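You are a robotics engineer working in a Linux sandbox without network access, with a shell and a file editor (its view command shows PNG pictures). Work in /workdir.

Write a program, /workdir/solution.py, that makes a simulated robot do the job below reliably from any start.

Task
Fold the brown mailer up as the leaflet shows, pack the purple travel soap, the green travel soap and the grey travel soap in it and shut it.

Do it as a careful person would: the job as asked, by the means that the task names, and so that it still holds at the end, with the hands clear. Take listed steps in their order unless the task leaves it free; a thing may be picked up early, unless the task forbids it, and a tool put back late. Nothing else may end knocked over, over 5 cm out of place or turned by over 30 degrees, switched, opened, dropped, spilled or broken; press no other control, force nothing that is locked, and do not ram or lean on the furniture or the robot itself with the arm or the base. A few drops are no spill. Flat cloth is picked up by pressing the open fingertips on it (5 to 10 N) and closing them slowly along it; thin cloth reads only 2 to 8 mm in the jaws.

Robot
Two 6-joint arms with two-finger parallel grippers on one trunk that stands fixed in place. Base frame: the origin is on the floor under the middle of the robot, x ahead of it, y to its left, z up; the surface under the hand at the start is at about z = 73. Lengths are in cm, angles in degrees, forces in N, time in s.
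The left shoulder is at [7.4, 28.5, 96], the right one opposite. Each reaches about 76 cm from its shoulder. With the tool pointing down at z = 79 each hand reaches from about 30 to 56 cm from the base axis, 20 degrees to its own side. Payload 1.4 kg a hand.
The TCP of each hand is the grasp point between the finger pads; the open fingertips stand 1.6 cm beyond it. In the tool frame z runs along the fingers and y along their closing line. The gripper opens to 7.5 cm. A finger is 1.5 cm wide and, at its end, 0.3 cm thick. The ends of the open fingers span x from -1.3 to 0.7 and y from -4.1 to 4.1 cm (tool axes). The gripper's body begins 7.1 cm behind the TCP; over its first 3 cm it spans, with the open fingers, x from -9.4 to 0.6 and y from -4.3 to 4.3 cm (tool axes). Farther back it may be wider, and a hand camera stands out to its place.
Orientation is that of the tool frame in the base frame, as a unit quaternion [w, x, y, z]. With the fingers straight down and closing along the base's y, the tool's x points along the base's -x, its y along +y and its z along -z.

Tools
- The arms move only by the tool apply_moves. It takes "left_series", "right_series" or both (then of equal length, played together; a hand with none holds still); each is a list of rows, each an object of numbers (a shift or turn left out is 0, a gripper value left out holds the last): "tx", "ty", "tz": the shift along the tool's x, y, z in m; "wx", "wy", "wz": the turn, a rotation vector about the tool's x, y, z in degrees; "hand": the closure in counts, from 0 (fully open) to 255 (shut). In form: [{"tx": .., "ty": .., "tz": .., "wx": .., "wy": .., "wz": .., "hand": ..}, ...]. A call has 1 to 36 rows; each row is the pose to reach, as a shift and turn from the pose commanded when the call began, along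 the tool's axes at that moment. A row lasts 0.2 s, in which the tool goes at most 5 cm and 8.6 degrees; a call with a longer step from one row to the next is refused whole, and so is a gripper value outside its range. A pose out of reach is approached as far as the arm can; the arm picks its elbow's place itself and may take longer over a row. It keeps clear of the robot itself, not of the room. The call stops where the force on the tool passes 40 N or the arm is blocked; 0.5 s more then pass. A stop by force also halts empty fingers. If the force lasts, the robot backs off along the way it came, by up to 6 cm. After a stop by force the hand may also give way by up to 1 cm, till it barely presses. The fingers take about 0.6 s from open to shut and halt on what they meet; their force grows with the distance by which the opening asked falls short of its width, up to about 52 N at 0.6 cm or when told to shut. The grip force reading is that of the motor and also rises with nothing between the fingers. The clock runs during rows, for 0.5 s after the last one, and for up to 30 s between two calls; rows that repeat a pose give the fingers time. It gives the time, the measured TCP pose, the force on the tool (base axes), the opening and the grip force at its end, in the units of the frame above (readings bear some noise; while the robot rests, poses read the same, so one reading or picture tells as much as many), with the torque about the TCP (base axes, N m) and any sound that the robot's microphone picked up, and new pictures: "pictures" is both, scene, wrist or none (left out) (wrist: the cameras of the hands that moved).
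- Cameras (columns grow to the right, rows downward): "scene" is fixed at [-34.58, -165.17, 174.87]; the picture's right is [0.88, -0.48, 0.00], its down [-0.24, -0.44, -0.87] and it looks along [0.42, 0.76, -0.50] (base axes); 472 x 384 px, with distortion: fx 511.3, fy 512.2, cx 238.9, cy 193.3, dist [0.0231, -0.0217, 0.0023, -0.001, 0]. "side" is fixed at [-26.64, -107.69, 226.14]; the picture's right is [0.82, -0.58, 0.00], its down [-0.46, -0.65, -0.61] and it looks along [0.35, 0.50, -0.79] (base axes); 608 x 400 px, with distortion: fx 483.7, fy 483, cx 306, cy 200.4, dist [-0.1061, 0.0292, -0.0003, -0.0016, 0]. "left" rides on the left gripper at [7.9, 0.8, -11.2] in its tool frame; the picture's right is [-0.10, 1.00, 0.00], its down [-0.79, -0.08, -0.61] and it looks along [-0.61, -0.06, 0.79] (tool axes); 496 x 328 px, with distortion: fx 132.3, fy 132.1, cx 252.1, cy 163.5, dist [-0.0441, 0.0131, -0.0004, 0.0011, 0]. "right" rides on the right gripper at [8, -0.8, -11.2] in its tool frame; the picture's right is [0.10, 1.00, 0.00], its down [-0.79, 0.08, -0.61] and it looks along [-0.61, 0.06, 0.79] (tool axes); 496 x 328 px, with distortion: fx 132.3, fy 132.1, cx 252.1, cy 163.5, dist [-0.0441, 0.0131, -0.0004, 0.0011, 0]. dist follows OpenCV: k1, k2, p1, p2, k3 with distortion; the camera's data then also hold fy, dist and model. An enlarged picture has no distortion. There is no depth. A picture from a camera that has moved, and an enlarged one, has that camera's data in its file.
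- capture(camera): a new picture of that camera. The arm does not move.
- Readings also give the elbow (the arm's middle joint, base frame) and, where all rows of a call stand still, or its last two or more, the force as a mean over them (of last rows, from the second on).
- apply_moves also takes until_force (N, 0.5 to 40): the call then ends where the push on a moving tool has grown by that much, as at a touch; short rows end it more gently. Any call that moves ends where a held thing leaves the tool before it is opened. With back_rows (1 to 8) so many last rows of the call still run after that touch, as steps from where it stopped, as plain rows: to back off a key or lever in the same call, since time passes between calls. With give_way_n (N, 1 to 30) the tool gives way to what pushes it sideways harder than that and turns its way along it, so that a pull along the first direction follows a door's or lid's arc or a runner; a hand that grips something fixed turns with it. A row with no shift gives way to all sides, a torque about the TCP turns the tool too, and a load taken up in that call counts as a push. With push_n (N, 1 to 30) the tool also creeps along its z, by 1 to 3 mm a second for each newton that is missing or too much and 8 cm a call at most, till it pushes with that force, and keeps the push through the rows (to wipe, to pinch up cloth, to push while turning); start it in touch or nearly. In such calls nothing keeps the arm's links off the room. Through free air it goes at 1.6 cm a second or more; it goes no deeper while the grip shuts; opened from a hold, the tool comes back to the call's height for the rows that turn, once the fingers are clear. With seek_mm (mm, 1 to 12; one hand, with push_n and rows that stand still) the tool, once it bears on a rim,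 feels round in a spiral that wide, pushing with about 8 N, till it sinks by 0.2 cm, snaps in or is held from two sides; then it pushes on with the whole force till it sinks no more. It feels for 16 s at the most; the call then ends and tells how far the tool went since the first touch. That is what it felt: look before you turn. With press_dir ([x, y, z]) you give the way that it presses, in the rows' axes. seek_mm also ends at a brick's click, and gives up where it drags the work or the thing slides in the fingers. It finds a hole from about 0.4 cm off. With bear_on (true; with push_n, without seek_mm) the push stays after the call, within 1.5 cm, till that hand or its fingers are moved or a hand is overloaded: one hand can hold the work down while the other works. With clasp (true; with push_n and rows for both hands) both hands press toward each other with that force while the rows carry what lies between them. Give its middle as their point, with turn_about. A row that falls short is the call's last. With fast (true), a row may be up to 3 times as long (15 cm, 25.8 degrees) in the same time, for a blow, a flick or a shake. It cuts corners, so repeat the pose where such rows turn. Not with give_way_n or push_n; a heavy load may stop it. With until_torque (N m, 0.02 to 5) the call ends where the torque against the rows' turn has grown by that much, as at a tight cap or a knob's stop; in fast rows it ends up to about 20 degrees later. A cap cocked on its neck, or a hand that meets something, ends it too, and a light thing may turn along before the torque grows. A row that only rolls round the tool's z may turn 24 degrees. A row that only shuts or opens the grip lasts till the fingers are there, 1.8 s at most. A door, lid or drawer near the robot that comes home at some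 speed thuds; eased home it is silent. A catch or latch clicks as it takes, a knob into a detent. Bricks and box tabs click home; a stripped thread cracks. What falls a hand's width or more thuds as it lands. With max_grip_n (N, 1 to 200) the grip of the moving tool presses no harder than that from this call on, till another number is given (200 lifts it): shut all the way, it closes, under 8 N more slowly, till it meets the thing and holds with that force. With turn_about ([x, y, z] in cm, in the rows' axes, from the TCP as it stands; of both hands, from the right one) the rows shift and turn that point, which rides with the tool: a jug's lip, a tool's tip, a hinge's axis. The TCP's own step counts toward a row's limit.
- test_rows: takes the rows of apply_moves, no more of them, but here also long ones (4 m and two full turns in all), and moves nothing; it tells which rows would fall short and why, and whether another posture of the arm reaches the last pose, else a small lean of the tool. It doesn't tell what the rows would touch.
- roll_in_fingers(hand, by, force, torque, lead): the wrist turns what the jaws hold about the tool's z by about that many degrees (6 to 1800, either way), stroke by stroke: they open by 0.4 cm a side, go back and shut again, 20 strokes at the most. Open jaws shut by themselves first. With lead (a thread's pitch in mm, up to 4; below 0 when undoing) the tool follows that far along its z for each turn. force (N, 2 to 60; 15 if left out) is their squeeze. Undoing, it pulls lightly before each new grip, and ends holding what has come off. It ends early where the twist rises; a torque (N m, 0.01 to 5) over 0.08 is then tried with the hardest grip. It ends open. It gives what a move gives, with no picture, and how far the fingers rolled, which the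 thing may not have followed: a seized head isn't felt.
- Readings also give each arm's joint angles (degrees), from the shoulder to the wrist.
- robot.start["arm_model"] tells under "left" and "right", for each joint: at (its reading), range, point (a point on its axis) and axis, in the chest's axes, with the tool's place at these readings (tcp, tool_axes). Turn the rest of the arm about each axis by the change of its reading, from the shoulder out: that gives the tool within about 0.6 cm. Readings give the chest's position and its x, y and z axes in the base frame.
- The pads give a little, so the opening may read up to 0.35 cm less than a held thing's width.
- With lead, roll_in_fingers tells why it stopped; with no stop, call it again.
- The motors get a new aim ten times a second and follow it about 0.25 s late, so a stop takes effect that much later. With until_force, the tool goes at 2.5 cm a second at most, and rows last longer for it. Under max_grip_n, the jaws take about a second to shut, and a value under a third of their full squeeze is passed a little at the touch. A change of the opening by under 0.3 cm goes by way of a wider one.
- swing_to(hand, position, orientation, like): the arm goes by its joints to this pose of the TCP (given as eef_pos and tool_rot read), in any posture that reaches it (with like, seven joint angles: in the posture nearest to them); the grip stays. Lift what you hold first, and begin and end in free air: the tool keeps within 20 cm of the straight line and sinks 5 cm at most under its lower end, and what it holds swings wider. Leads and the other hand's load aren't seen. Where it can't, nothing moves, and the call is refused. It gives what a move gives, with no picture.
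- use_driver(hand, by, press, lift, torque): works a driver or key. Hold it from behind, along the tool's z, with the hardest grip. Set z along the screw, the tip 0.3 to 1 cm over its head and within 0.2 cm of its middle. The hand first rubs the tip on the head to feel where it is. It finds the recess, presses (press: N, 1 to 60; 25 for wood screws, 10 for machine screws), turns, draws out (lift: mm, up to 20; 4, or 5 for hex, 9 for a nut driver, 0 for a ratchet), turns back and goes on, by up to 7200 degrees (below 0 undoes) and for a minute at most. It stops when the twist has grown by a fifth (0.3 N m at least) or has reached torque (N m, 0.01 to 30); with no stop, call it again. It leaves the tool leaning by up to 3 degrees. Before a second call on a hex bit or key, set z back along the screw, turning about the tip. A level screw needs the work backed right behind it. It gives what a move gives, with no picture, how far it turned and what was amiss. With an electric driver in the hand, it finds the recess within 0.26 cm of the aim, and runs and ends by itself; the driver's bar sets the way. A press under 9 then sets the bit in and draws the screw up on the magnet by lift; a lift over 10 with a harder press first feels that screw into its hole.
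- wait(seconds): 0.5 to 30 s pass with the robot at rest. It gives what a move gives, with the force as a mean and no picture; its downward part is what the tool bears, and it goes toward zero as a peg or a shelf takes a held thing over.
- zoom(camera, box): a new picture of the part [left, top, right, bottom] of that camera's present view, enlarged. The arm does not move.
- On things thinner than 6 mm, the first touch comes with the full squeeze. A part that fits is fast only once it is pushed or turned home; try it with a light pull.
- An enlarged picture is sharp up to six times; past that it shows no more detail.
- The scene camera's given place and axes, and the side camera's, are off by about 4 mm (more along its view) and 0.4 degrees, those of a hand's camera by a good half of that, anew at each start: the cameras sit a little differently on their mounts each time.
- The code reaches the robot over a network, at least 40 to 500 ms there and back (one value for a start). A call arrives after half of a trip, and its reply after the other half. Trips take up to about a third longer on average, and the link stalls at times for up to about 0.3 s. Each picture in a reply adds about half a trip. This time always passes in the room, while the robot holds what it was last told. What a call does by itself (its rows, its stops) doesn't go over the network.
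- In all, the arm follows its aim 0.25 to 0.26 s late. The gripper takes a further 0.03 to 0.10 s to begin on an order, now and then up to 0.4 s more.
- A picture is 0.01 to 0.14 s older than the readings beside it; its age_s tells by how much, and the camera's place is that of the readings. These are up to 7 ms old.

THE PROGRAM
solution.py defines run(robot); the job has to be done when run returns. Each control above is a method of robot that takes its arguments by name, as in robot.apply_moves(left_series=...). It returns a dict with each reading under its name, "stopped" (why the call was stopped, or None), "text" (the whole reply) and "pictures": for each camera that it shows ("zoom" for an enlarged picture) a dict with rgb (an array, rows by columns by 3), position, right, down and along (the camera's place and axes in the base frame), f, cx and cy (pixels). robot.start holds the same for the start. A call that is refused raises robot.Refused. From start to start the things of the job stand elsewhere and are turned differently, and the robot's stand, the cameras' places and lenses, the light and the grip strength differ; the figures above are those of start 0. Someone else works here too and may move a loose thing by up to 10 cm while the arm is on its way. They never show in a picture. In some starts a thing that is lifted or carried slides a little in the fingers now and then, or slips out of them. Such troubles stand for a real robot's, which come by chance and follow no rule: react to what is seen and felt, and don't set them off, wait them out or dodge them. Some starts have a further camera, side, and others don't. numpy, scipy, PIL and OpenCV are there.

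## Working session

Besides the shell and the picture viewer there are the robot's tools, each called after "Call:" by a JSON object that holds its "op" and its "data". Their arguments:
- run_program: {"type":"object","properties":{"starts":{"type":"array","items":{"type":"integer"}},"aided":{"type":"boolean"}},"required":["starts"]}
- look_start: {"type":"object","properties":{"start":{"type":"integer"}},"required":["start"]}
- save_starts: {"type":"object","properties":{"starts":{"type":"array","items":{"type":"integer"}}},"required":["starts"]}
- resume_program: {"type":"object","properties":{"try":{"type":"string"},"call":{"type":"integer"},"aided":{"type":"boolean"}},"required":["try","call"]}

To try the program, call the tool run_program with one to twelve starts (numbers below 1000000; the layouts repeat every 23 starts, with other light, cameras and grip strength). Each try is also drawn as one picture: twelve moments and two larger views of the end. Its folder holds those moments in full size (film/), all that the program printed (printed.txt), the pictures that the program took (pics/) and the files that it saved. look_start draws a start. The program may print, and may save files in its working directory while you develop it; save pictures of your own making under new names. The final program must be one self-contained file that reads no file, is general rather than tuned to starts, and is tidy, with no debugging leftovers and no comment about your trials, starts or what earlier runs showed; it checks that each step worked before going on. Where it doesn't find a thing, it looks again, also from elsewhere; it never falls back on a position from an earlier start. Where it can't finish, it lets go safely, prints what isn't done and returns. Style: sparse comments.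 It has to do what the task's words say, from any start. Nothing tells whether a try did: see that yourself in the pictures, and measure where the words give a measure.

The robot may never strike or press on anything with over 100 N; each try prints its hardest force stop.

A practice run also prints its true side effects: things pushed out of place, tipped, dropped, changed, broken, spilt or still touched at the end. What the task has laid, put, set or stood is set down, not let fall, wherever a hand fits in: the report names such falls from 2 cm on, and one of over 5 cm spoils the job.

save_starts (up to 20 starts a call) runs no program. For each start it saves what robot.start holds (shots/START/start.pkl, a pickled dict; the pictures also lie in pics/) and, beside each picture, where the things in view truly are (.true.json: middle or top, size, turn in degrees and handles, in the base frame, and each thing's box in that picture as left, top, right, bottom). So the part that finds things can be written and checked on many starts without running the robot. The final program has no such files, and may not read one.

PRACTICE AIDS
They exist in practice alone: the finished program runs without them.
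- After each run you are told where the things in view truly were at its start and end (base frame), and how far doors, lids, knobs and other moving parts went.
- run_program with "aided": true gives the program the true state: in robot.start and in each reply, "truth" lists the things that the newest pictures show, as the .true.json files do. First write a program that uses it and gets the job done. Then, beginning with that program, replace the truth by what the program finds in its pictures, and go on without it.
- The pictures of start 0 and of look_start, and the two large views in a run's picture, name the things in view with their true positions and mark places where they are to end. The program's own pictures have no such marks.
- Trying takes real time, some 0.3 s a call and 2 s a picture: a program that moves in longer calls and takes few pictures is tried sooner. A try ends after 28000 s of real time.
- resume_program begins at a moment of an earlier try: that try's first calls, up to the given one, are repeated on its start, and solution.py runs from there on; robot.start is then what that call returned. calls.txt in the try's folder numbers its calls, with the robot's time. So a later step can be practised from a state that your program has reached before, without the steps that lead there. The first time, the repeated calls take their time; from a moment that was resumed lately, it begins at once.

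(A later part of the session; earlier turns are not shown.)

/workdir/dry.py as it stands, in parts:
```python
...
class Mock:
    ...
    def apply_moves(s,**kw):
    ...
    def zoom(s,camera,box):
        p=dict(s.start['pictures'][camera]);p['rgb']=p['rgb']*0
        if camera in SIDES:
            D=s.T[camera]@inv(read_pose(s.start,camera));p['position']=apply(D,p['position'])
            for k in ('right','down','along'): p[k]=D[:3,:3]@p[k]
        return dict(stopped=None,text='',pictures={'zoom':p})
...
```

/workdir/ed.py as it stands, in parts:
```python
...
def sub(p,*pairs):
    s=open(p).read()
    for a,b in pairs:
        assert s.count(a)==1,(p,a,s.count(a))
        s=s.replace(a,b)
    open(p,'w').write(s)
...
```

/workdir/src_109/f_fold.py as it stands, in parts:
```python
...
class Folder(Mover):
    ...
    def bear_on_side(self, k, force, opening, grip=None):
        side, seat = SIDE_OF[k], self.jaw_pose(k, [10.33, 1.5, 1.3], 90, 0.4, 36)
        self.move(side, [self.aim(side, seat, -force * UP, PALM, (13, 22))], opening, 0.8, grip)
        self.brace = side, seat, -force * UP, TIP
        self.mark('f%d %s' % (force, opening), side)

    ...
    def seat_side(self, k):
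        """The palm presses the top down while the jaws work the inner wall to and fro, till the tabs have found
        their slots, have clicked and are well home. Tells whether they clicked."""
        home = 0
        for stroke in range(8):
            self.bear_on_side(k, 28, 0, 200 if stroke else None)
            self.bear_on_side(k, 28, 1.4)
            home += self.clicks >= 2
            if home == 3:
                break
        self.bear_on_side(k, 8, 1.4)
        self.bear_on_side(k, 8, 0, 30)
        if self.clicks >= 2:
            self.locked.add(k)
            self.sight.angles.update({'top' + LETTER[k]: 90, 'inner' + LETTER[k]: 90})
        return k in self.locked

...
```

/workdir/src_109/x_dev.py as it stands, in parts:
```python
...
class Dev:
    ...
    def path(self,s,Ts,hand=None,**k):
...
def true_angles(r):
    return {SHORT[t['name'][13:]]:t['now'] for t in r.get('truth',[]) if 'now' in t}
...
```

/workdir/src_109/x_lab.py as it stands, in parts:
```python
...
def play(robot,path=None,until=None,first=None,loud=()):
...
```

Call:
{"op": "run_program", "data": {"starts": [112,120,109,116], "aided": true}}

```text
start 112: the program ran to its end; ended at 627 s after 381 calls; force stops 0; side effects: none; picture: runs/110_start112/film.png
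truly, at the start (base frame, cm): brown mailer middle [37.1, 8.3, 73.1], turned -112.0 degrees; travel soap middle [33.3, 41.9, 73.9], turned -38.0 degrees; brown mailer inside top [37.5, 8.2, 73.3], turned -112.0 degrees; travel soap middle [54.0, 49.4, 73.9], turned 132.0 degrees; travel soap middle [40.3, -29.1, 73.9], turned 109.0 degrees; brown mailer right wall top middle [30.3, -8.3, 73.1], turned to 0.0 degrees (shut 90.0, open 0.0); brown mailer right outer wall middle [31.8, -4.6, 73.1], turned to -0.0 degrees (shut 90.0, open 0.0); brown mailer right inner wall middle [28.8, -11.9, 73.1], turned to 0.0 degrees (shut 90.0, open 0.0); brown mailer right front ear middle [24.2, 0.2, 73.1], turned to -0.0 degrees (shut 90.0, open 0.0); brown mailer right back ear middle [40.7, -6.5, 73.1], turned to 0.0 degrees (shut 90.0, open 0.0); brown mailer left front ear middle [33.6, 23.2, 73.1], turned to -0.0 degrees (shut 90.0, open 0.0); brown mailer front wall middle [28.8, 11.7, 73.1], turned to -0.0 degrees (shut 90.0, open 0.0); brown mailer back wall middle [45.5, 4.9, 73.1], turned to -0.0 degrees (shut 90.0, open 0.0); brown mailer left outer wall middle [42.5, 21.3, 73.1], turned to -0.0 degrees (shut 90.0, open 0.0); brown mailer left wall top middle [44.0, 25.0, 73.1], turned to 0.0 degrees (shut 90.0, open 0.0); brown mailer right lid wing middle [49.2, -9.5, 73.1], turned to 0.0 degrees (shut 90.0, open 0.0)
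truly, at the end (base frame, cm): brown mailer middle [41.7, -1.3, 73.1], turned -89.0 degrees; travel soap middle [33.5, 46.9, 73.9], turned -38.0 degrees; brown mailer inside top [42.1, -1.3, 73.3], turned -89.0 degrees; travel soap middle [54.0, 49.4, 73.9], turned 132.0 degrees; travel soap middle [40.6, -46.6, 73.9], turned 109.0 degrees; brown mailer left wall top middle [41.5, 8.7, 80.5], turned to 89.7 degrees (shut 90.0, open 0.0); brown mailer left lid wing middle [48.0, 10.8, 85.5], turned to -1.3 degrees (shut 90.0, open 0.0); brown mailer left inner wall middle [41.5, 8.4, 76.9], turned to 89.7 degrees (shut 90.0, open 0.0); brown mailer left outer wall middle [41.5, 9.1, 76.8], turned to 89.6 degrees (shut 90.0, open 0.0); brown mailer left front ear middle [38.5, 8.7, 76.7], turned to 89.5 degrees (shut 90.0, open 0.0); brown mailer left back ear middle [44.6, 8.8, 76.7], turned to 89.5 degrees (shut 90.0, open 0.0); brown mailer lid middle [48.2, -1.1, 85.6], turned to -7.4 degrees (shut 90.0, open 0.0); brown mailer front wall middle [36.3, -1.4, 76.8], turned to 89.4 degrees (shut 90.0, open 0.0); brown mailer back wall middle [47.2, -1.2, 76.8], turned to 88.1 degrees (shut 90.0, open 0.0); brown mailer tuck flap middle [49.6, -1.1, 94.0], turned to -1.0 degrees (shut 90.0, open 0.0); brown mailer right wall top middle [42.0, -11.3, 80.4], turned to 91.9 degrees (shut 90.0, open 0.0)
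truly, parts that move: brown mailer right wall top turns from 90 (shut) to 0 (open) degrees: 0 at the start, 0 to 99.3 on the way, 91.9 at the end; brown mailer right outer wall turns from 90 (shut) to 0 (open) degrees: -0 at the start, -0 to 90.3 on the way, 89.6 at the end; brown mailer right inner wall turns from 90 (shut) to 0 (open) degrees: 0 at the start, -0.1 to 109.7 on the way, 87.6 at the end; brown mailer right front ear turns from 90 (shut) to 0 (open) degrees: -0 at the start, -14.6 to 145.1 on the way, 89.5 at the end; brown mailer right back ear turns from 90 (shut) to 0 (open) degrees: 0 at the start, -6.3 to 140.1 on the way, 89.5 at the end; brown mailer left front ear turns from 90 (shut) to 0 (open) degrees: -0 at the start, -14.6 to 158.7 on the way, 89.5 at the end; brown mailer front wall turns from 90 (shut) to 0 (open) degrees: -0 at the start, -0 to 142.2 on the way, 89.4 at the end; brown mailer back wall turns from 90 (shut) to 0 (open) degrees: -0 at the start, -0.5 to 138.2 on the way, 88.1 at the end

start 120: the program ran to its end; ended at 678 s after 406 calls; force stops 0; side effects: none; picture: runs/110_start120/film.png
truly, at the start (base frame, cm): brown mailer middle [42.7, -13.4, 73.1], turned -103.0 degrees; travel soap middle [48.0, 31.2, 73.9], turned 173.0 degrees; brown mailer inside top [43.1, -13.5, 73.3], turned -103.0 degrees; travel soap middle [33.2, 17.8, 73.9], turned 83.0 degrees; travel soap middle [48.5, -58.7, 73.9], turned 58.0 degrees; brown mailer front wall middle [33.9, -11.3, 73.1], turned to -0.0 degrees (shut 90.0, open 0.0); brown mailer right front ear middle [31.1, -23.3, 73.1], turned to -0.0 degrees (shut 90.0, open 0.0); brown mailer left front ear middle [36.9, 0.8, 73.1], turned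 to -0.0 degrees (shut 90.0, open 0.0); brown mailer right outer wall middle [39.4, -27.0, 73.1], turned to -0.0 degrees (shut 90.0, open 0.0); brown mailer right wall top middle [38.5, -30.9, 73.1], turned to 0.0 degrees (shut 90.0, open 0.0); brown mailer left outer wall middle [46.0, 0.2, 73.1], turned to -0.0 degrees (shut 90.0, open 0.0); brown mailer left wall top middle [46.9, 4.1, 73.1], turned to 0.0 degrees (shut 90.0, open 0.0); brown mailer right inner wall middle [37.6, -34.7, 73.1], turned to 0.0 degrees (shut 90.0, open 0.0); brown mailer left inner wall middle [47.8, 7.9, 73.1], turned to 0.0 degrees (shut 90.0, open 0.0); brown mailer right back ear middle [48.5, -27.5, 73.1], turned to 0.0 degrees (shut 90.0, open 0.0); brown mailer back wall middle [51.5, -15.5, 73.1], turned to -0.0 degrees (shut 90.0, open 0.0)
truly, at the end (base frame, cm): brown mailer middle [41.7, -0.1, 73.1], turned -96.0 degrees; travel soap middle [45.4, 46.9, 73.9], turned 173.0 degrees; brown mailer inside top [42.1, -0.1, 73.3], turned -96.0 degrees; travel soap middle [59.8, 34.0, 73.9], turned 88.0 degrees; travel soap middle [48.5, -58.7, 73.9], turned 58.0 degrees; brown mailer left wall top middle [42.8, 9.9, 80.4], turned to 90.7 degrees (shut 90.0, open 0.0); brown mailer left lid wing middle [49.5, 11.0, 85.6], turned to 6.3 degrees (shut 90.0, open 0.0); brown mailer left inner wall middle [42.7, 9.5, 76.9], turned to 88.7 degrees (shut 90.0, open 0.0); brown mailer left outer wall middle [42.8, 10.2, 76.8], turned to 89.6 degrees (shut 90.0, open 0.0); brown mailer left front ear middle [39.6, 10.2, 76.8], turned to 89.5 degrees (shut 90.0, open 0.0); brown mailer left back ear middle [45.9, 9.5, 76.8], turned to 89.5 degrees (shut 90.0, open 0.0); brown mailer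 lid middle [48.5, -0.8, 85.6], turned to -9.6 degrees (shut 90.0, open 0.0); brown mailer front wall middle [36.1, 0.5, 76.8], turned to 86.7 degrees (shut 90.0, open 0.0); brown mailer back wall middle [47.2, -0.7, 76.8], turned to 87.3 degrees (shut 90.0, open 0.0); brown mailer tuck flap middle [50.3, -1.0, 93.9], turned to -1.0 degrees (shut 90.0, open 0.0); brown mailer right wall top middle [40.6, -10.0, 80.4], turned to 92.6 degrees (shut 90.0, open 0.0)
truly, parts that move: brown mailer front wall turns from 90 (shut) to 0 (open) degrees: -0 at the start, -0 to 145 on the way, 86.7 at the end; brown mailer right front ear turns from 90 (shut) to 0 (open) degrees: -0 at the start, -23.1 to 153.8 on the way, 89.5 at the end; brown mailer left front ear turns from 90 (shut) to 0 (open) degrees: -0 at the start, -23.1 to 162.1 on the way, 89.5 at the end; brown mailer right outer wall turns from 90 (shut) to 0 (open) degrees: -0 at the start, -0 to 90.3 on the way, 89.6 at the end; brown mailer right wall top turns from 90 (shut) to 0 (open) degrees: 0 at the start, -0.2 to 99.4 on the way, 92.6 at the end; brown mailer left outer wall turns from 90 (shut) to 0 (open) degrees: -0 at the start, -0 to 90.3 on the way, 89.6 at the end; brown mailer left wall top turns from 90 (shut) to 0 (open) degrees: 0 at the start, -0.1 to 91.8 on the way, 90.7 at the end; brown mailer right inner wall turns from 90 (shut) to 0 (open) degrees: 0 at the start, -0.1 to 110.6 on the way, 86.9 at the end

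start 109: the program ran to its end; ended at 581 s after 377 calls; force stops 0; side effects: none; picture: runs/110_start109/film.png
truly, at the start (base frame, cm): brown mailer middle [47.9, 0.3, 73.1], turned -143.0 degrees; travel soap middle [33.1, 22.8, 73.9], turned 75.0 degrees; brown mailer inside top [48.2, 0.0, 73.3], turned -143.0 degrees; travel soap middle [54.8, 52.7, 73.9], turned 72.0 degrees; travel soap middle [31.3, -34.9, 73.9], turned -179.0 degrees; brown mailer right inner wall middle [30.4, -12.8, 73.1], turned to 0.0 degrees (shut 90.0, open 0.0); brown mailer right wall top middle [33.6, -10.5, 73.1], turned to 0.0 degrees (shut 90.0, open 0.0); brown mailer right front ear middle [32.7, 0.0, 73.1], turned to -0.0 degrees (shut 90.0, open 0.0); brown mailer right outer wall middle [36.8, -8.1, 73.1], turned to -0.0 degrees (shut 90.0, open 0.0); brown mailer right back ear middle [43.4, -14.2, 73.1], turned to 0.0 degrees (shut 90.0, open 0.0); brown mailer front wall middle [42.5, 7.5, 73.1], turned to -0.0 degrees (shut 90.0, open 0.0); brown mailer left front ear middle [52.5, 14.9, 73.1], turned to -0.0 degrees (shut 90.0, open 0.0); brown mailer back wall middle [53.4, -6.9, 73.1], turned to -0.0 degrees (shut 90.0, open 0.0); brown mailer right lid wing middle [49.2, -21.1, 73.1], turned to 0.0 degrees (shut 90.0, open 0.0); brown mailer lid middle [58.7, -14.0, 73.1], turned to -0.0 degrees (shut 90.0, open 0.0); brown mailer left outer wall middle [59.1, 8.7, 73.1], turned to -0.0 degrees (shut 90.0, open 0.0)
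truly, at the end (base frame, cm): brown mailer middle [40.9, -1.9, 73.1], turned -89.0 degrees; travel soap middle [33.7, 46.2, 73.9], turned 75.0 degrees; brown mailer inside top [41.3, -1.9, 73.3], turned -89.0 degrees; travel soap middle [54.8, 52.7, 73.9], turned 72.0 degrees; travel soap middle [33.2, -47.0, 73.9], turned -179.0 degrees; brown mailer left wall top middle [40.7, 8.1, 80.4], turned to 91.3 degrees (shut 90.0, open 0.0); brown mailer left lid wing middle [47.7, 10.1, 85.5], turned to -1.1 degrees (shut 90.0, open 0.0); brown mailer left inner wall middle [40.7, 7.7, 76.8], turned to 88.2 degrees (shut 90.0, open 0.0); brown mailer left outer wall middle [40.7, 8.4, 76.8], turned to 89.6 degrees (shut 90.0, open 0.0); brown mailer left front ear middle [37.6, 8.0, 76.7], turned to 89.5 degrees (shut 90.0, open 0.0); brown mailer left back ear middle [43.9, 8.2, 76.8], turned to 89.5 degrees (shut 90.0, open 0.0); brown mailer lid middle [47.9, -1.8, 85.6], turned to -9.2 degrees (shut 90.0, open 0.0); brown mailer front wall middle [35.4, -2.0, 76.8], turned to 88.2 degrees (shut 90.0, open 0.0); brown mailer back wall middle [46.5, -1.8, 76.8], turned to 86.6 degrees (shut 90.0, open 0.0); brown mailer tuck flap middle [49.8, -1.7, 93.9], turned to -1.0 degrees (shut 90.0, open 0.0); brown mailer right wall top middle [41.1, -11.9, 80.4], turned to 92.1 degrees (shut 90.0, open 0.0)
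truly, parts that move: brown mailer right inner wall turns from 90 (shut) to 0 (open) degrees: 0 at the start, 0 to 102.9 on the way, 87.3 at the end; brown mailer right wall top turns from 90 (shut) to 0 (open) degrees: 0 at the start, 0 to 99.3 on the way, 92.1 at the end; brown mailer right front ear turns from 90 (shut) to 0 (open) degrees: -0 at the start, -17 to 149.7 on the way, 89.5 at the end; brown mailer right outer wall turns from 90 (shut) to 0 (open) degrees: -0 at the start, -0 to 90.3 on the way, 89.6 at the end; brown mailer right back ear turns from 90 (shut) to 0 (open) degrees: 0 at the start, -9.4 to 140.9 on the way, 89.5 at the end; brown mailer front wall turns from 90 (shut) to 0 (open) degrees: -0 at the start, -0 to 142.8 on the way, 88.2 at the end; brown mailer left front ear turns from 90 (shut) to 0 (open) degrees: -0 at the start, -17 to 158.3 on the way, 89.5 at the end; brown mailer back wall turns from 90 (shut) to 0 (open) degrees: -0 at the start, -0.6 to 139.7 on the way, 86.6 at the end

start 116: the program ran to its end; ended at 587 s after 376 calls; force stops 0; side effects: none; picture: runs/110_start116/film.png
truly, at the start (base frame, cm): brown mailer middle [44.7, -7.1, 73.1], turned -124.0 degrees; travel soap middle [38.0, 18.4, 73.9], turned 53.0 degrees; brown mailer inside top [45.0, -7.4, 73.3], turned -124.0 degrees; travel soap middle [36.5, 32.5, 73.9], turned -165.0 degrees; travel soap middle [32.0, -52.4, 73.9], turned 110.0 degrees; brown mailer right wall top middle [34.7, -22.1, 73.1], turned to 0.0 degrees (shut 90.0, open 0.0); brown mailer right outer wall middle [36.9, -18.8, 73.1], turned to -0.0 degrees (shut 90.0, open 0.0); brown mailer right inner wall middle [32.5, -25.3, 73.1], turned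 to 0.0 degrees (shut 90.0, open 0.0); brown mailer right front ear middle [30.4, -12.5, 73.1], turned to -0.0 degrees (shut 90.0, open 0.0); brown mailer right back ear middle [45.2, -22.4, 73.1], turned to 0.0 degrees (shut 90.0, open 0.0); brown mailer front wall middle [37.2, -2.1, 73.1], turned to -0.0 degrees (shut 90.0, open 0.0); brown mailer back wall middle [52.2, -12.2, 73.1], turned to -0.0 degrees (shut 90.0, open 0.0); brown mailer right lid wing middle [52.9, -27.0, 73.1], turned to 0.0 degrees (shut 90.0, open 0.0); brown mailer left front ear middle [44.2, 8.1, 73.1], turned to -0.0 degrees (shut 90.0, open 0.0); brown mailer lid middle [59.6, -17.1, 73.1], turned to -0.0 degrees (shut 90.0, open 0.0); brown mailer left outer wall middle [52.5, 4.5, 73.1], turned to -0.0 degrees (shut 90.0, open 0.0)
truly, at the end (base frame, cm): brown mailer middle [41.2, 0.1, 73.1], turned -91.0 degrees; travel soap middle [55.3, 33.0, 73.9], turned 55.0 degrees; brown mailer inside top [41.6, 0.1, 73.3], turned -91.0 degrees; travel soap middle [37.4, 46.6, 73.9], turned -165.0 degrees; travel soap middle [32.0, -52.4, 73.9], turned 110.0 degrees; brown mailer left wall top middle [41.5, 10.1, 80.4], turned to 91.5 degrees (shut 90.0, open 0.0); brown mailer left inner wall middle [41.4, 9.7, 76.8], turned to 87.9 degrees (shut 90.0, open 0.0); brown mailer left outer wall middle [41.5, 10.5, 76.8], turned to 89.6 degrees (shut 90.0, open 0.0); brown mailer left front ear middle [38.3, 10.2, 76.8], turned to 89.5 degrees (shut 90.0, open 0.0); brown mailer left lid wing middle [48.7, 11.9, 85.4], turned to 1.0 degrees (shut 90.0, open 0.0); brown mailer left back ear middle [44.7, 10.0, 76.8], turned to 89.5 degrees (shut 90.0, open 0.0); brown mailer lid middle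 [48.5, -0.1, 85.5], turned to -12.2 degrees (shut 90.0, open 0.0); brown mailer front wall middle [35.7, 0.2, 76.8], turned to 87.5 degrees (shut 90.0, open 0.0); brown mailer back wall middle [46.9, 0.0, 76.8], turned to 86.5 degrees (shut 90.0, open 0.0); brown mailer tuck flap middle [50.9, -0.1, 93.7], turned to -0.9 degrees (shut 90.0, open 0.0); brown mailer right wall top middle [41.0, -9.9, 80.4], turned to 91.9 degrees (shut 90.0, open 0.0)
truly, parts that move: brown mailer right wall top turns from 90 (shut) to 0 (open) degrees: 0 at the start, 0 to 99.4 on the way, 91.9 at the end; brown mailer right outer wall turns from 90 (shut) to 0 (open) degrees: -0 at the start, -0 to 90.3 on the way, 89.6 at the end; brown mailer right inner wall turns from 90 (shut) to 0 (open) degrees: 0 at the start, 0 to 106.3 on the way, 87.5 at the end; brown mailer right front ear turns from 90 (shut) to 0 (open) degrees: -0 at the start, -16.4 to 155.4 on the way, 89.5 at the end; brown mailer right back ear turns from 90 (shut) to 0 (open) degrees: 0 at the start, -13.5 to 143.1 on the way, 89.5 at the end; brown mailer front wall turns from 90 (shut) to 0 (open) degrees: -0 at the start, -0 to 142.6 on the way, 87.5 at the end; brown mailer back wall turns from 90 (shut) to 0 (open) degrees: -0 at the start, -0.6 to 141.7 on the way, 86.5 at the end; brown mailer right lid wing turns from 90 (shut) to 0 (open) degrees: 0 at the start, 0 to 0.1 on the way, 0.1 at the end
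```

```bash
cd /workdir && cat > seq.py <<'E'
import sys
d,a,b=sys.argv[1],int(sys.argv[2]),int(sys.argv[3])
L=[l.split() for l in open('runs/'+d+'/calls.txt')]
out=[];t0=0
for l in L:
    n,t=int(l[0]),float(l[1])
    if a<=n<=b: out.append({'zoom':'Z%d'%n,'capture':'C','wait':'W','swing_to':'SWING%d'%n}.get(l[3],'%.1f'%(t-t0)))
    t0=t
print(d,' '.join(out))
E
mv seq.py t_seq.py; python3 t_seq.py 109_start112 225 370; python3 t_seq.py 109_start103 215 345;  python3 t_seq.py 109_start118 200 325; grep -c swing runs/109_start*/calls.txt | tr '\n' ' '; R=110 bash digest.sh | grep -A3 "lock_sides" | cut -c1-400
```

```text
109_start112 W 2.2 1.5 Z228 Z229 Z230 4.4 1.7 3.6 W 2.1 1.4 Z237 Z238 Z239 2.5 1.7 SWING242 3.7 Z244 Z245 Z246 SWING247 5.4 1.3 1.4 0.9 W 2.1 Z254 Z255 Z256 1.4 3.9 1.7 3.3 W 2.2 1.5 Z264 Z265 Z266 4.1 1.7 3.6 W 2.1 1.4 Z273 Z274 Z275 4.4 2.1 1.9 2.5 3.4 2.5 1.4 Z283 Z284 Z285 2.0 1.9 3.7 Z289 Z290 Z291 8.0 1.0 1.5 0.9 W 2.1 Z298 Z299 Z300 1.5 3.9 2.1 1.9 2.4 3.5 2.3 1.2 Z309 Z310 Z311 2.3 1.9 Z314 Z315 Z316 4.0 0.9 2.3 1.1 1.3 Z322 Z323 Z324 1.8 5.6 2.5 1.1 Z329 Z330 Z331 1.4 1.4 1.7 1.1 1.0 1.9 Z338 Z339 Z340 4.2 1.1 1.4 1.4 W 2.9 1.2 1.0 1.1 1.0 1.1 1.1 1.0 1.1 1.0 1.1 1.4 1.0 1.4 1.0 1.1 2.9 1.2 1.2 1.5 Z366 Z367 Z368 1.3 7.3
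109_start103 Z215 Z216 SWING217 5.2 1.4 1.5 1.4 W 2.1 Z224 Z225 Z226 1.5 3.8 1.8 3.2 W 2.3 1.5 Z234 Z235 Z236 3.1 1.7 3.7 W 2.1 1.4 Z243 Z244 Z245 4.7 2.2 1.9 2.5 3.5 2.2 1.3 Z253 Z254 Z255 2.1 1.9 3.7 Z259 Z260 Z261 7.6 1.3 1.5 1.3 W 2.1 Z268 Z269 Z270 1.4 4.0 2.1 1.9 2.5 3.4 2.3 1.3 Z279 Z280 Z281 2.0 1.9 Z284 Z285 Z286 4.1 1.0 2.4 1.1 1.3 Z292 Z293 Z294 1.5 5.5 3.2 1.1 Z299 Z300 Z301 1.4 2.0 1.6 1.3 1.0 1.9 Z308 Z309 Z310 4.1 1.1 1.5 1.3 W 2.9 0.9 3.2 1.6 1.1 1.1 1.1 1.0 1.5 2.6 1.3 1.1 1.4 Z329 Z330 Z331 1.4 7.2 5.4 3.2 1.6 0.9 1.4 1.7 1.2 2.9 1.1 1.0 1.1 1.1
109_start118 1.6 1.6 W 2.2 Z204 Z205 Z206 1.9 3.9 1.9 3.7 W 2.4 1.8 Z214 Z215 Z216 3.4 1.8 3.7 W 2.2 1.7 Z223 Z224 Z225 4.5 2.3 2.1 2.6 3.7 2.4 1.6 Z233 Z234 Z235 2.3 2.0 4.0 Z239 Z240 Z241 7.9 1.4 1.6 1.6 W 2.3 Z248 Z249 Z250 1.7 4.1 2.2 2.1 2.7 3.6 2.5 1.4 Z259 Z260 Z261 2.4 2.0 Z264 Z265 Z266 4.3 1.3 2.1 1.2 1.6 Z272 Z273 Z274 1.8 5.7 2.6 1.3 Z279 Z280 Z281 1.5 1.6 2.0 1.8 1.2 2.1 Z288 Z289 Z290 4.6 1.3 1.6 1.6 W 3.0 1.3 1.2 1.3 1.2 1.6 3.2 1.3 1.2 1.6 Z306 Z307 Z308 1.7 7.4 5.8 3.4 1.2 1.6 1.5 1.9 1.4 2.9 1.2 1.3 1.5 1.2 1.3 2.8 1.2
runs/109_start103/calls.txt:2 runs/109_start111/calls.txt:2 runs/109_start112/calls.txt:4 runs/109_start113/calls.txt:2 runs/109_start114/calls.txt:2 runs/109_start115/calls.txt:2 runs/109_start116/calls.txt:0 runs/109_start117/calls.txt:2 runs/109_start118/calls.txt:2 runs/109_start119/calls.txt:0 runs/109_start120/calls.txt:0 runs/109_start121/calls.txt:4 lock_sides@277: {} [0.74 -92 f80 b89] {} {} {} [0.66 -90 f81 b89 ear_bR84/92 topL80/67 innerL100/106] {} {} {} {} [0.68 -90 f84 b90 topL80/63 innerL100/117] {} click2 {} {} {} {} {} {} {} [0.69 -90 f90 b89] {} {} {} {} {} click2 {} {} {} {} {} {} {} {} {} {} {} {} [0.86 -89 f87 b88 outerR89 outerL89]
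pack_soaps@377:

=== /workdir/runs/110_start112
--
lock_sides@281: {} [0.77 E1.1 -94 f77 b89] {} {} {} [0.86 E0.9 -91 f80 b90 ear_bR84/91 topL80/73] {} {} {} {} [0.89 E1.1 -90 f82 b90 topL80/70 innerL100/111] {} click2 {} {} {} {} {} {} {} [0.87 E1.1 -90 f90 b90] {} {} {} {} {} {} {} {} click2 {} {} {} {} {} {} {} {} {} [0.96 E1.1 -89 f87 b89 outerR89 outerL90]
pack_soaps@381:

=== /workdir/runs/110_start116
--
lock_sides@276: {} [0.72 E1.1 -92 f82 b88] {} {} {} [0.76 E1.1 -92 f83 b89 ear_bR83/89] {} {} click2 {} {} [0.80 E1.1 -92 f83 b89] {} {} {} {} {} {} {} {} [0.81 E1.0 -92 f90 b89] {} {} {} {} {} click2 {} {} {} {} {} {} {} {} {} {} {} {} [0.81 E1.2 -92 f87 b88 outerR89 outerL90]
pack_soaps@376:

=== /workdir/runs/110_start120
--
lock_sides@306: {} [0.81 E1.0 -94 f72/82 b89 ear_bR81/87] {} {} {} [0.78 E0.8 -95 f81 b89 ear_bR81/88] {} {} {} {} [0.79 E0.9 -96 f82 b90 topL80/70 innerL100/110] {} click2 {} {} {} {} {} {} {} [0.85 E0.8 -96 f89 b89] {} {} {} {} {} click2 {} {} {} {} {} {} {} {} {} {} {} {} [0.94 E0.8 -97 f86 b91/87 outerR89 outerL90]
pack_soaps@406:
```

```bash
cd /workdir && cat > solution.py <<'E'
import sys; sys.path.insert(0,'/workdir/src')
from x_lab import *
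def run(robot):
    def show(tag,r):
        z=robot.zoom(camera='right',box=[70,0,426,235]);a=true_angles(z)
        print(tag,r['left_eef_pos'],r['left_ft_force'],r['left_gripper_width'],'click'*r['text'].count('click'),r['stopped'],{k:a.get(k) for k in ('topL','innerL','front','back','ear_fL','ear_bL')})
    show('start',robot.start)
    for i in range(11):
        for w in (1.4,0):
            r=robot.apply_moves(left_series=[dict(hand=255*(1-w/7.5))],max_grip_n=200)
            show('%d %s'%(i,w),r)
E
```

```text
(no output)
```

Call:
{"op": "resume_program", "data": {"try": "109_start112", "call": 346, "aided": true}}

```text
start 112: the program ran to its end; ended at 655 s after 45 calls; force stops 1, the hardest at 40 N; side effects: parcel front is still touched; parcel left side is still touched; parcel left inner is still touched; parcel left roll is still touched; picture: runs/111_start112/film.png
truly, at the start (base frame, cm): brown mailer middle [37.1, 8.3, 73.1], turned -112.0 degrees; travel soap middle [33.3, 41.9, 73.9], turned -38.0 degrees; brown mailer inside top [37.5, 8.2, 73.3], turned -112.0 degrees; travel soap middle [54.0, 49.4, 73.9], turned 132.0 degrees; travel soap middle [40.3, -29.1, 73.9], turned 109.0 degrees; brown mailer right wall top middle [30.3, -8.3, 73.1], turned to 0.0 degrees (shut 90.0, open 0.0); brown mailer right outer wall middle [31.8, -4.6, 73.1], turned to -0.0 degrees (shut 90.0, open 0.0); brown mailer right inner wall middle [28.8, -11.9, 73.1], turned to 0.0 degrees (shut 90.0, open 0.0); brown mailer right front ear middle [24.2, 0.2, 73.1], turned to -0.0 degrees (shut 90.0, open 0.0); brown mailer right back ear middle [40.7, -6.5, 73.1], turned to 0.0 degrees (shut 90.0, open 0.0); brown mailer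 left front ear middle [33.6, 23.2, 73.1], turned to -0.0 degrees (shut 90.0, open 0.0); brown mailer front wall middle [28.8, 11.7, 73.1], turned to -0.0 degrees (shut 90.0, open 0.0); brown mailer back wall middle [45.5, 4.9, 73.1], turned to -0.0 degrees (shut 90.0, open 0.0); brown mailer left outer wall middle [42.5, 21.3, 73.1], turned to -0.0 degrees (shut 90.0, open 0.0); brown mailer left wall top middle [44.0, 25.0, 73.1], turned to 0.0 degrees (shut 90.0, open 0.0); brown mailer right lid wing middle [49.2, -9.5, 73.1], turned to 0.0 degrees (shut 90.0, open 0.0)
truly, at the end (base frame, cm): brown mailer middle [42.0, -1.6, 73.1], turned -90.0 degrees; travel soap middle [33.4, 47.0, 73.9], turned -38.0 degrees; brown mailer inside top [42.4, -1.6, 73.3], turned -90.0 degrees; travel soap middle [54.0, 49.4, 73.9], turned 132.0 degrees; travel soap middle [40.4, -46.6, 73.9], turned 108.0 degrees; brown mailer left outer wall middle [42.0, 8.7, 76.8], turned to 90.0 degrees (shut 90.0, open 0.0); brown mailer left inner wall middle [42.0, 8.1, 76.8], turned to 90.0 degrees (shut 90.0, open 0.0); brown mailer left back ear middle [45.3, 8.4, 76.9], turned to 89.6 degrees (shut 90.0, open 0.0); brown mailer left front ear middle [38.9, 8.4, 76.7], turned to 89.6 degrees (shut 90.0, open 0.0); brown mailer left wall top middle [42.0, 8.4, 80.4], turned to 90.5 degrees (shut 90.0, open 0.0); brown mailer right front ear middle [39.1, -11.8, 76.7], turned to 86.0 degrees (shut 90.0, open 0.0); brown mailer front wall middle [36.6, -1.7, 76.8], turned to 89.4 degrees (shut 90.0, open 0.0); brown mailer right outer wall middle [42.1, -14.8, 75.4], turned to 37.6 degrees (shut 90.0, open 0.0); brown mailer right back ear middle [45.5, -11.8, 76.9], turned to 84.8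 degrees (shut 90.0, open 0.0); brown mailer back wall middle [47.8, -1.6, 76.8], turned to 83.8 degrees (shut 90.0, open 0.0); brown mailer right wall top middle [42.2, -18.0, 77.8], turned to 0.6 degrees (shut 90.0, open 0.0)
truly, parts that move: brown mailer right wall top turns from 90 (shut) to 0 (open) degrees: 0 at the start, -0.1 to 7.2 on the way, 0.6 at the end; brown mailer right outer wall turns from 90 (shut) to 0 (open) degrees: -0 at the start, -0 to 88 on the way, 37.6 at the end; brown mailer right inner wall turns from 90 (shut) to 0 (open) degrees: 0 at the start, -0.1 to 6.5 on the way, 0.4 at the end; brown mailer right front ear turns from 90 (shut) to 0 (open) degrees: -0 at the start, -17.2 to 151.2 on the way, 86 at the end; brown mailer right back ear turns from 90 (shut) to 0 (open) degrees: 0 at the start, -6.3 to 149.1 on the way, 84.8 at the end; brown mailer left front ear turns from 90 (shut) to 0 (open) degrees: -0 at the start, -17.2 to 149.5 on the way, 89.6 at the end; brown mailer front wall turns from 90 (shut) to 0 (open) degrees: -0 at the start, -0 to 142.8 on the way, 89.4 at the end; brown mailer back wall turns from 90 (shut) to 0 (open) degrees: -0 at the start, -0.5 to 138.2 on the way, 83.8 at the end
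89.6}
2 0 [42.42, 8.0, 75.75] [0.1, 1.1, 24.8] 0.85  None {'topL': 69.9, 'innerL': 110.2, 'front': 89.7, 'back': 81.6, 'ear_fL': 89.7, 'ear_bL': 89.7}
3 1.4 [42.52, 7.79, 75.83] [0.5, 0.1, 25.4] 1.45  None {'topL': 69.4, 'innerL': 109.6, 'front': 89.7, 'back': 81.6, 'ear_fL': 89.6, 'ear_bL': 89.7}
3 0 [42.47, 7.98, 75.84] [0.0, 1.7, 24.9] 0.85  None {'topL': 69.4, 'innerL': 110.6, 'front': 89.7, 'back': 81.6, 'ear_fL': 89.8, 'ear_bL': 89.9}
4 1.4 [42.46, 7.84, 75.85] [0.8, 0.5, 27.0] 1.45  None {'topL': 69.8, 'innerL': 109.1, 'front': 89.7, 'back': 81.6, 'ear_fL': 89.5, 'ear_bL': 89.7}
4 0 [42.43, 7.95, 75.81] [0.0, 1.7, 23.7] 0.85  None {'topL': 69.6, 'innerL': 110.5, 'front': 89.7, 'back': 81.6, 'ear_fL': 89.8, 'ear_bL': 89.8}
5 1.4 [42.42, 7.82, 75.82] [1.1, -0.4, 26.5] 1.45  None {'topL': 69.7, 'innerL': 109.3, 'front': 89.7, 'back': 81.6, 'ear_fL': 89.5, 'ear_bL': 89.5}
5 0 [42.42, 7.94, 75.82] [1.3, 1.0, 25.0] 0.85  None {'topL': 69.4, 'innerL': 110.6, 'front': 89.6, 'back': 81.6, 'ear_fL': 89.7, 'ear_bL': 89.7}
6 1.4 [42.4, 7.84, 75.82] [2.4, -0.1, 25.7] 1.45  None {'topL': 69.9, 'innerL': 108.7, 'front': 89.6, 'back': 81.6, 'ear_fL': 89.5, 'ear_bL': 89.6}
6 0 [42.4, 7.99, 75.72] [-0.7, 1.6, 25.0] 0.85  None {'topL': 75.6, 'innerL': 104.7, 'front': 89.1, 'back': 81.8, 'ear_fL': 89.5, 'ear_bL': 89.5}
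7 1.4 [42.37, 7.85, 75.75] [2.0, 0.5, 24.3] 1.45  None {'topL': 79.9, 'innerL': 99.4, 'front': 89.4, 'back': 82.1, 'ear_fL': 89.5, 'ear_bL': 89.5}
7 0 [42.37, 7.99, 75.69] [1.2, 1.6, 23.8] 0.85  None {'topL': 81.1, 'innerL': 99.2, 'front': 89.3, 'back': 82.5, 'ear_fL': 89.7, 'ear_bL': 89.7}
8 1.4 [42.36, 7.81, 75.67] [1.6, -0.4, 24.9] 1.45  None {'topL': 84.9, 'innerL': 95.1, 'front': 89.4, 'back': 82.8, 'ear_fL': 89.5, 'ear_bL': 90.3}
8 0 [42.33, 7.97, 75.61] [0.8, 0.9, 23.5] 0.85  None {'topL': 87.3, 'innerL': 93.1, 'front': 89.3, 'back': 83.1, 'ear_fL': 89.5, 'ear_bL': 89.7}
9 1.4 [42.37, 7.82, 75.63] [1.5, -0.5, 24.7] 1.45  None {'topL': 88.7, 'innerL': 91.2, 'front': 89.4, 'back': 83.3, 'ear_fL': 89.5, 'ear_bL': 90.1}
9 0 [42.34, 8.01, 75.62] [1.0, 1.7, 24.6] 0.85  None {'topL': 89.6, 'innerL': 90.8, 'front': 89.4, 'back': 83.5, 'ear_fL': 89.5, 'ear_bL': 89.8}
10 1.4 [42.33, 7.85, 75.58] [1.4, -0.7, 24.2] 1.36  None {'topL': 90.2, 'innerL': 89.5, 'front': 89.4, 'back': 83.7, 'ear_fL': 89.6, 'ear_bL': 90.4}
10 0 [42.35, 8.0, 75.61] [0.4, 1.1, 24.4] 0.85  None {'topL': 90.5, 'innerL': 90.0, 'front': 89.4, 'back': 83.8, 'ear_fL': 89.5, 'ear_bL': 89.6}
```

```bash
cd /workdir && cut -c1-170 runs/111_start112/printed.txt | head -7; grep -n click runs/111_start112/printed.txt | cut -c1-100; for d in runs/110_start*; do echo $d; sed -n '/next lock_sides/,/next pack/p' $d/log.txt | grep "^#\|click" | sed -n '5,20p' | sed -E "s/\(.*\) \{/{/; s/'//g" | python3 -c "
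import sys,re
o=[]
for l in sys.stdin:
    if 'click' in l: o.append('CLICK');continue
    a=dict(re.findall(r'(\w+): (-?\d+)',l));o.append('%s b%s t%s'%(' '.join(l.split()[2:4])[:7],a.get('back'),a.get('topL')))
print(' | '.join(o))"; done
```

```text
start [42.47, 8.04, 75.81] [1.7, 2.0, 25.1] 0.85  None {'topL': 65.7, 'innerL': 114.2, 'front': 89.5, 'back': 88.8, 'ear_fL': 89.7, 'ear_bL': 89.7}
0 1.4 [42.48, 7.84, 75.81] [1.4, 0.4, 26.4] 1.38  None {'topL': 70.2, 'innerL': 105.8, 'front': 89.6, 'back': 81.5, 'ear_fL': 89.5, 'ear_bL': 89.5}
0 0 [42.46, 8.01, 75.78] [2.2, 1.3, 25.0] 0.85  None {'topL': 69.6, 'innerL': 110.5, 'front': 89.7, 'back': 81.5, 'ear_fL': 89.8, 'ear_bL': 89.8}
1 1.4 [42.48, 7.86, 75.82] [1.1, 0.8, 27.1] 1.45  None {'topL': 69.7, 'innerL': 109.1, 'front': 89.7, 'back': 81.6, 'ear_fL': 89.5, 'ear_bL': 89.5}
1 0 [42.43, 8.03, 75.75] [-0.3, 0.9, 25.6] 0.85  None {'topL': 69.4, 'innerL': 110.6, 'front': 89.7, 'back': 81.6, 'ear_fL': 89.7, 'ear_bL': 89.7}
2 1.4 [42.46, 7.89, 75.82] [0.2, 0.5, 25.8] 1.45  None {'topL': 69.8, 'innerL': 108.7, 'front': 89.7, 'back': 81.6, 'ear_fL': 89.5, 'ear_bL': 89.6}
2 0 [42.42, 8.0, 75.75] [0.1, 1.1, 24.8] 0.85  None {'topL': 69.9, 'innerL': 110.2, 'front': 89.7, 'back': 81.6, 'ear_fL': 89.7, 'ear_bL': 89.7}
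runs/110_start109
f0 0 bNone t67 | f0 1.4 bNone t60 | f8 1.4 bNone t61 | f8 0 bNone t63 | f28 0 b88 t75 | CLICK | f28 1.4 b88 t91 | f28 0 b88 t91 | f28 1.4 b88 t92 | f28 0 b88 t92 | f28 1.4 b88 t92 | f8 1.4 b88 t92 | f8 0 b88 t92 | {ear_bL bNone t92 | {innerR b88 t92 | {innerR bNone t92
runs/110_start112
f0 0 bNone t69 | f0 1.4 bNone t66 | f8 1.4 bNone t69 | f8 0 bNone t70 | f28 0 b89 t76 | CLICK | f28 1.4 b89 t90 | f28 0 b89 t90 | f28 1.4 b89 t90 | f28 0 b89 t91 | f28 1.4 b89 t91 | f8 1.4 b89 t91 | f8 0 b89 t91 | {outerL bNone t91 | {innerR b89 t91 | {innerR bNone t91
runs/110_start116
f0 0 bNone t69 | f0 1.4 bNone t76 | CLICK | f8 1.4 bNone t80 | f8 0 bNone t81 | f28 0 b88 t82 | f28 1.4 b88 t91 | f28 0 b88 t91 | f28 1.4 b88 t91 | f28 0 b88 t92 | f28 1.4 b88 t92 | f8 1.4 b88 t92 | f8 0 b88 t92 | {outerL bNone t92 | {innerR b88 t92 | {innerR bNone t92
runs/110_start120
f0 0 bNone t69 | f0 1.4 bNone t69 | f8 1.4 bNone t70 | f8 0 bNone t69 | f28 0 b88 t73 | CLICK | f28 1.4 b88 t91 | f28 0 b88 t91 | f28 1.4 b88 t91 | f28 0 b88 t92 | f28 1.4 b88 t91 | f8 1.4 b88 t91 | f8 0 b88 t92 | {outerL bNone t92 | {innerR b88 t92 | {innerR bNone t92
```

```bash
cd /workdir && python3 - <<'E'
from ed import *
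sub('src/f_fold.py',("""        for stroke in range(8):
""","""        for stroke in range(12):
"""),("""            if home == 3:
                break
        self.bear_on_side(k, 8, 1.4)
        self.bear_on_side(k, 8, 0, 30)
        if self.clicks >= 2:
""","""            if home == 4 or (stroke > 7 and not home):
                break
        self.bear_on_side(k, 8, 1.4)
        self.bear_on_side(k, 8, 0, 30)
        if self.clicks >= 2 and not home:
            return self.seat_side(k)
        if home:
"""))
E
sed -n '/def seat_side/,/def free_side/p' src/f_fold.py
cat > solution.py <<'E'
import sys; sys.path.insert(0,'/workdir/src')
from x_lab import *
def run(robot):
    play(robot)
E
```

```text
    def seat_side(self, k):
        """The palm presses the top down while the jaws work the inner wall to and fro, till the tabs have found
        their slots, have clicked and are well home. Tells whether they clicked."""
        home = 0
        for stroke in range(12):
            self.bear_on_side(k, 28, 0, 200 if stroke else None)
            self.bear_on_side(k, 28, 1.4)
            home += self.clicks >= 2
            if home == 4 or (stroke > 7 and not home):
                break
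        self.bear_on_side(k, 8, 1.4)
        self.bear_on_side(k, 8, 0, 30)
        if self.clicks >= 2 and not home:
            return self.seat_side(k)
        if home:
            self.locked.add(k)
            self.sight.angles.update({'top' + LETTER[k]: 90, 'inner' + LETTER[k]: 90})
        return k in self.locked

    def free_side(self, k):
```

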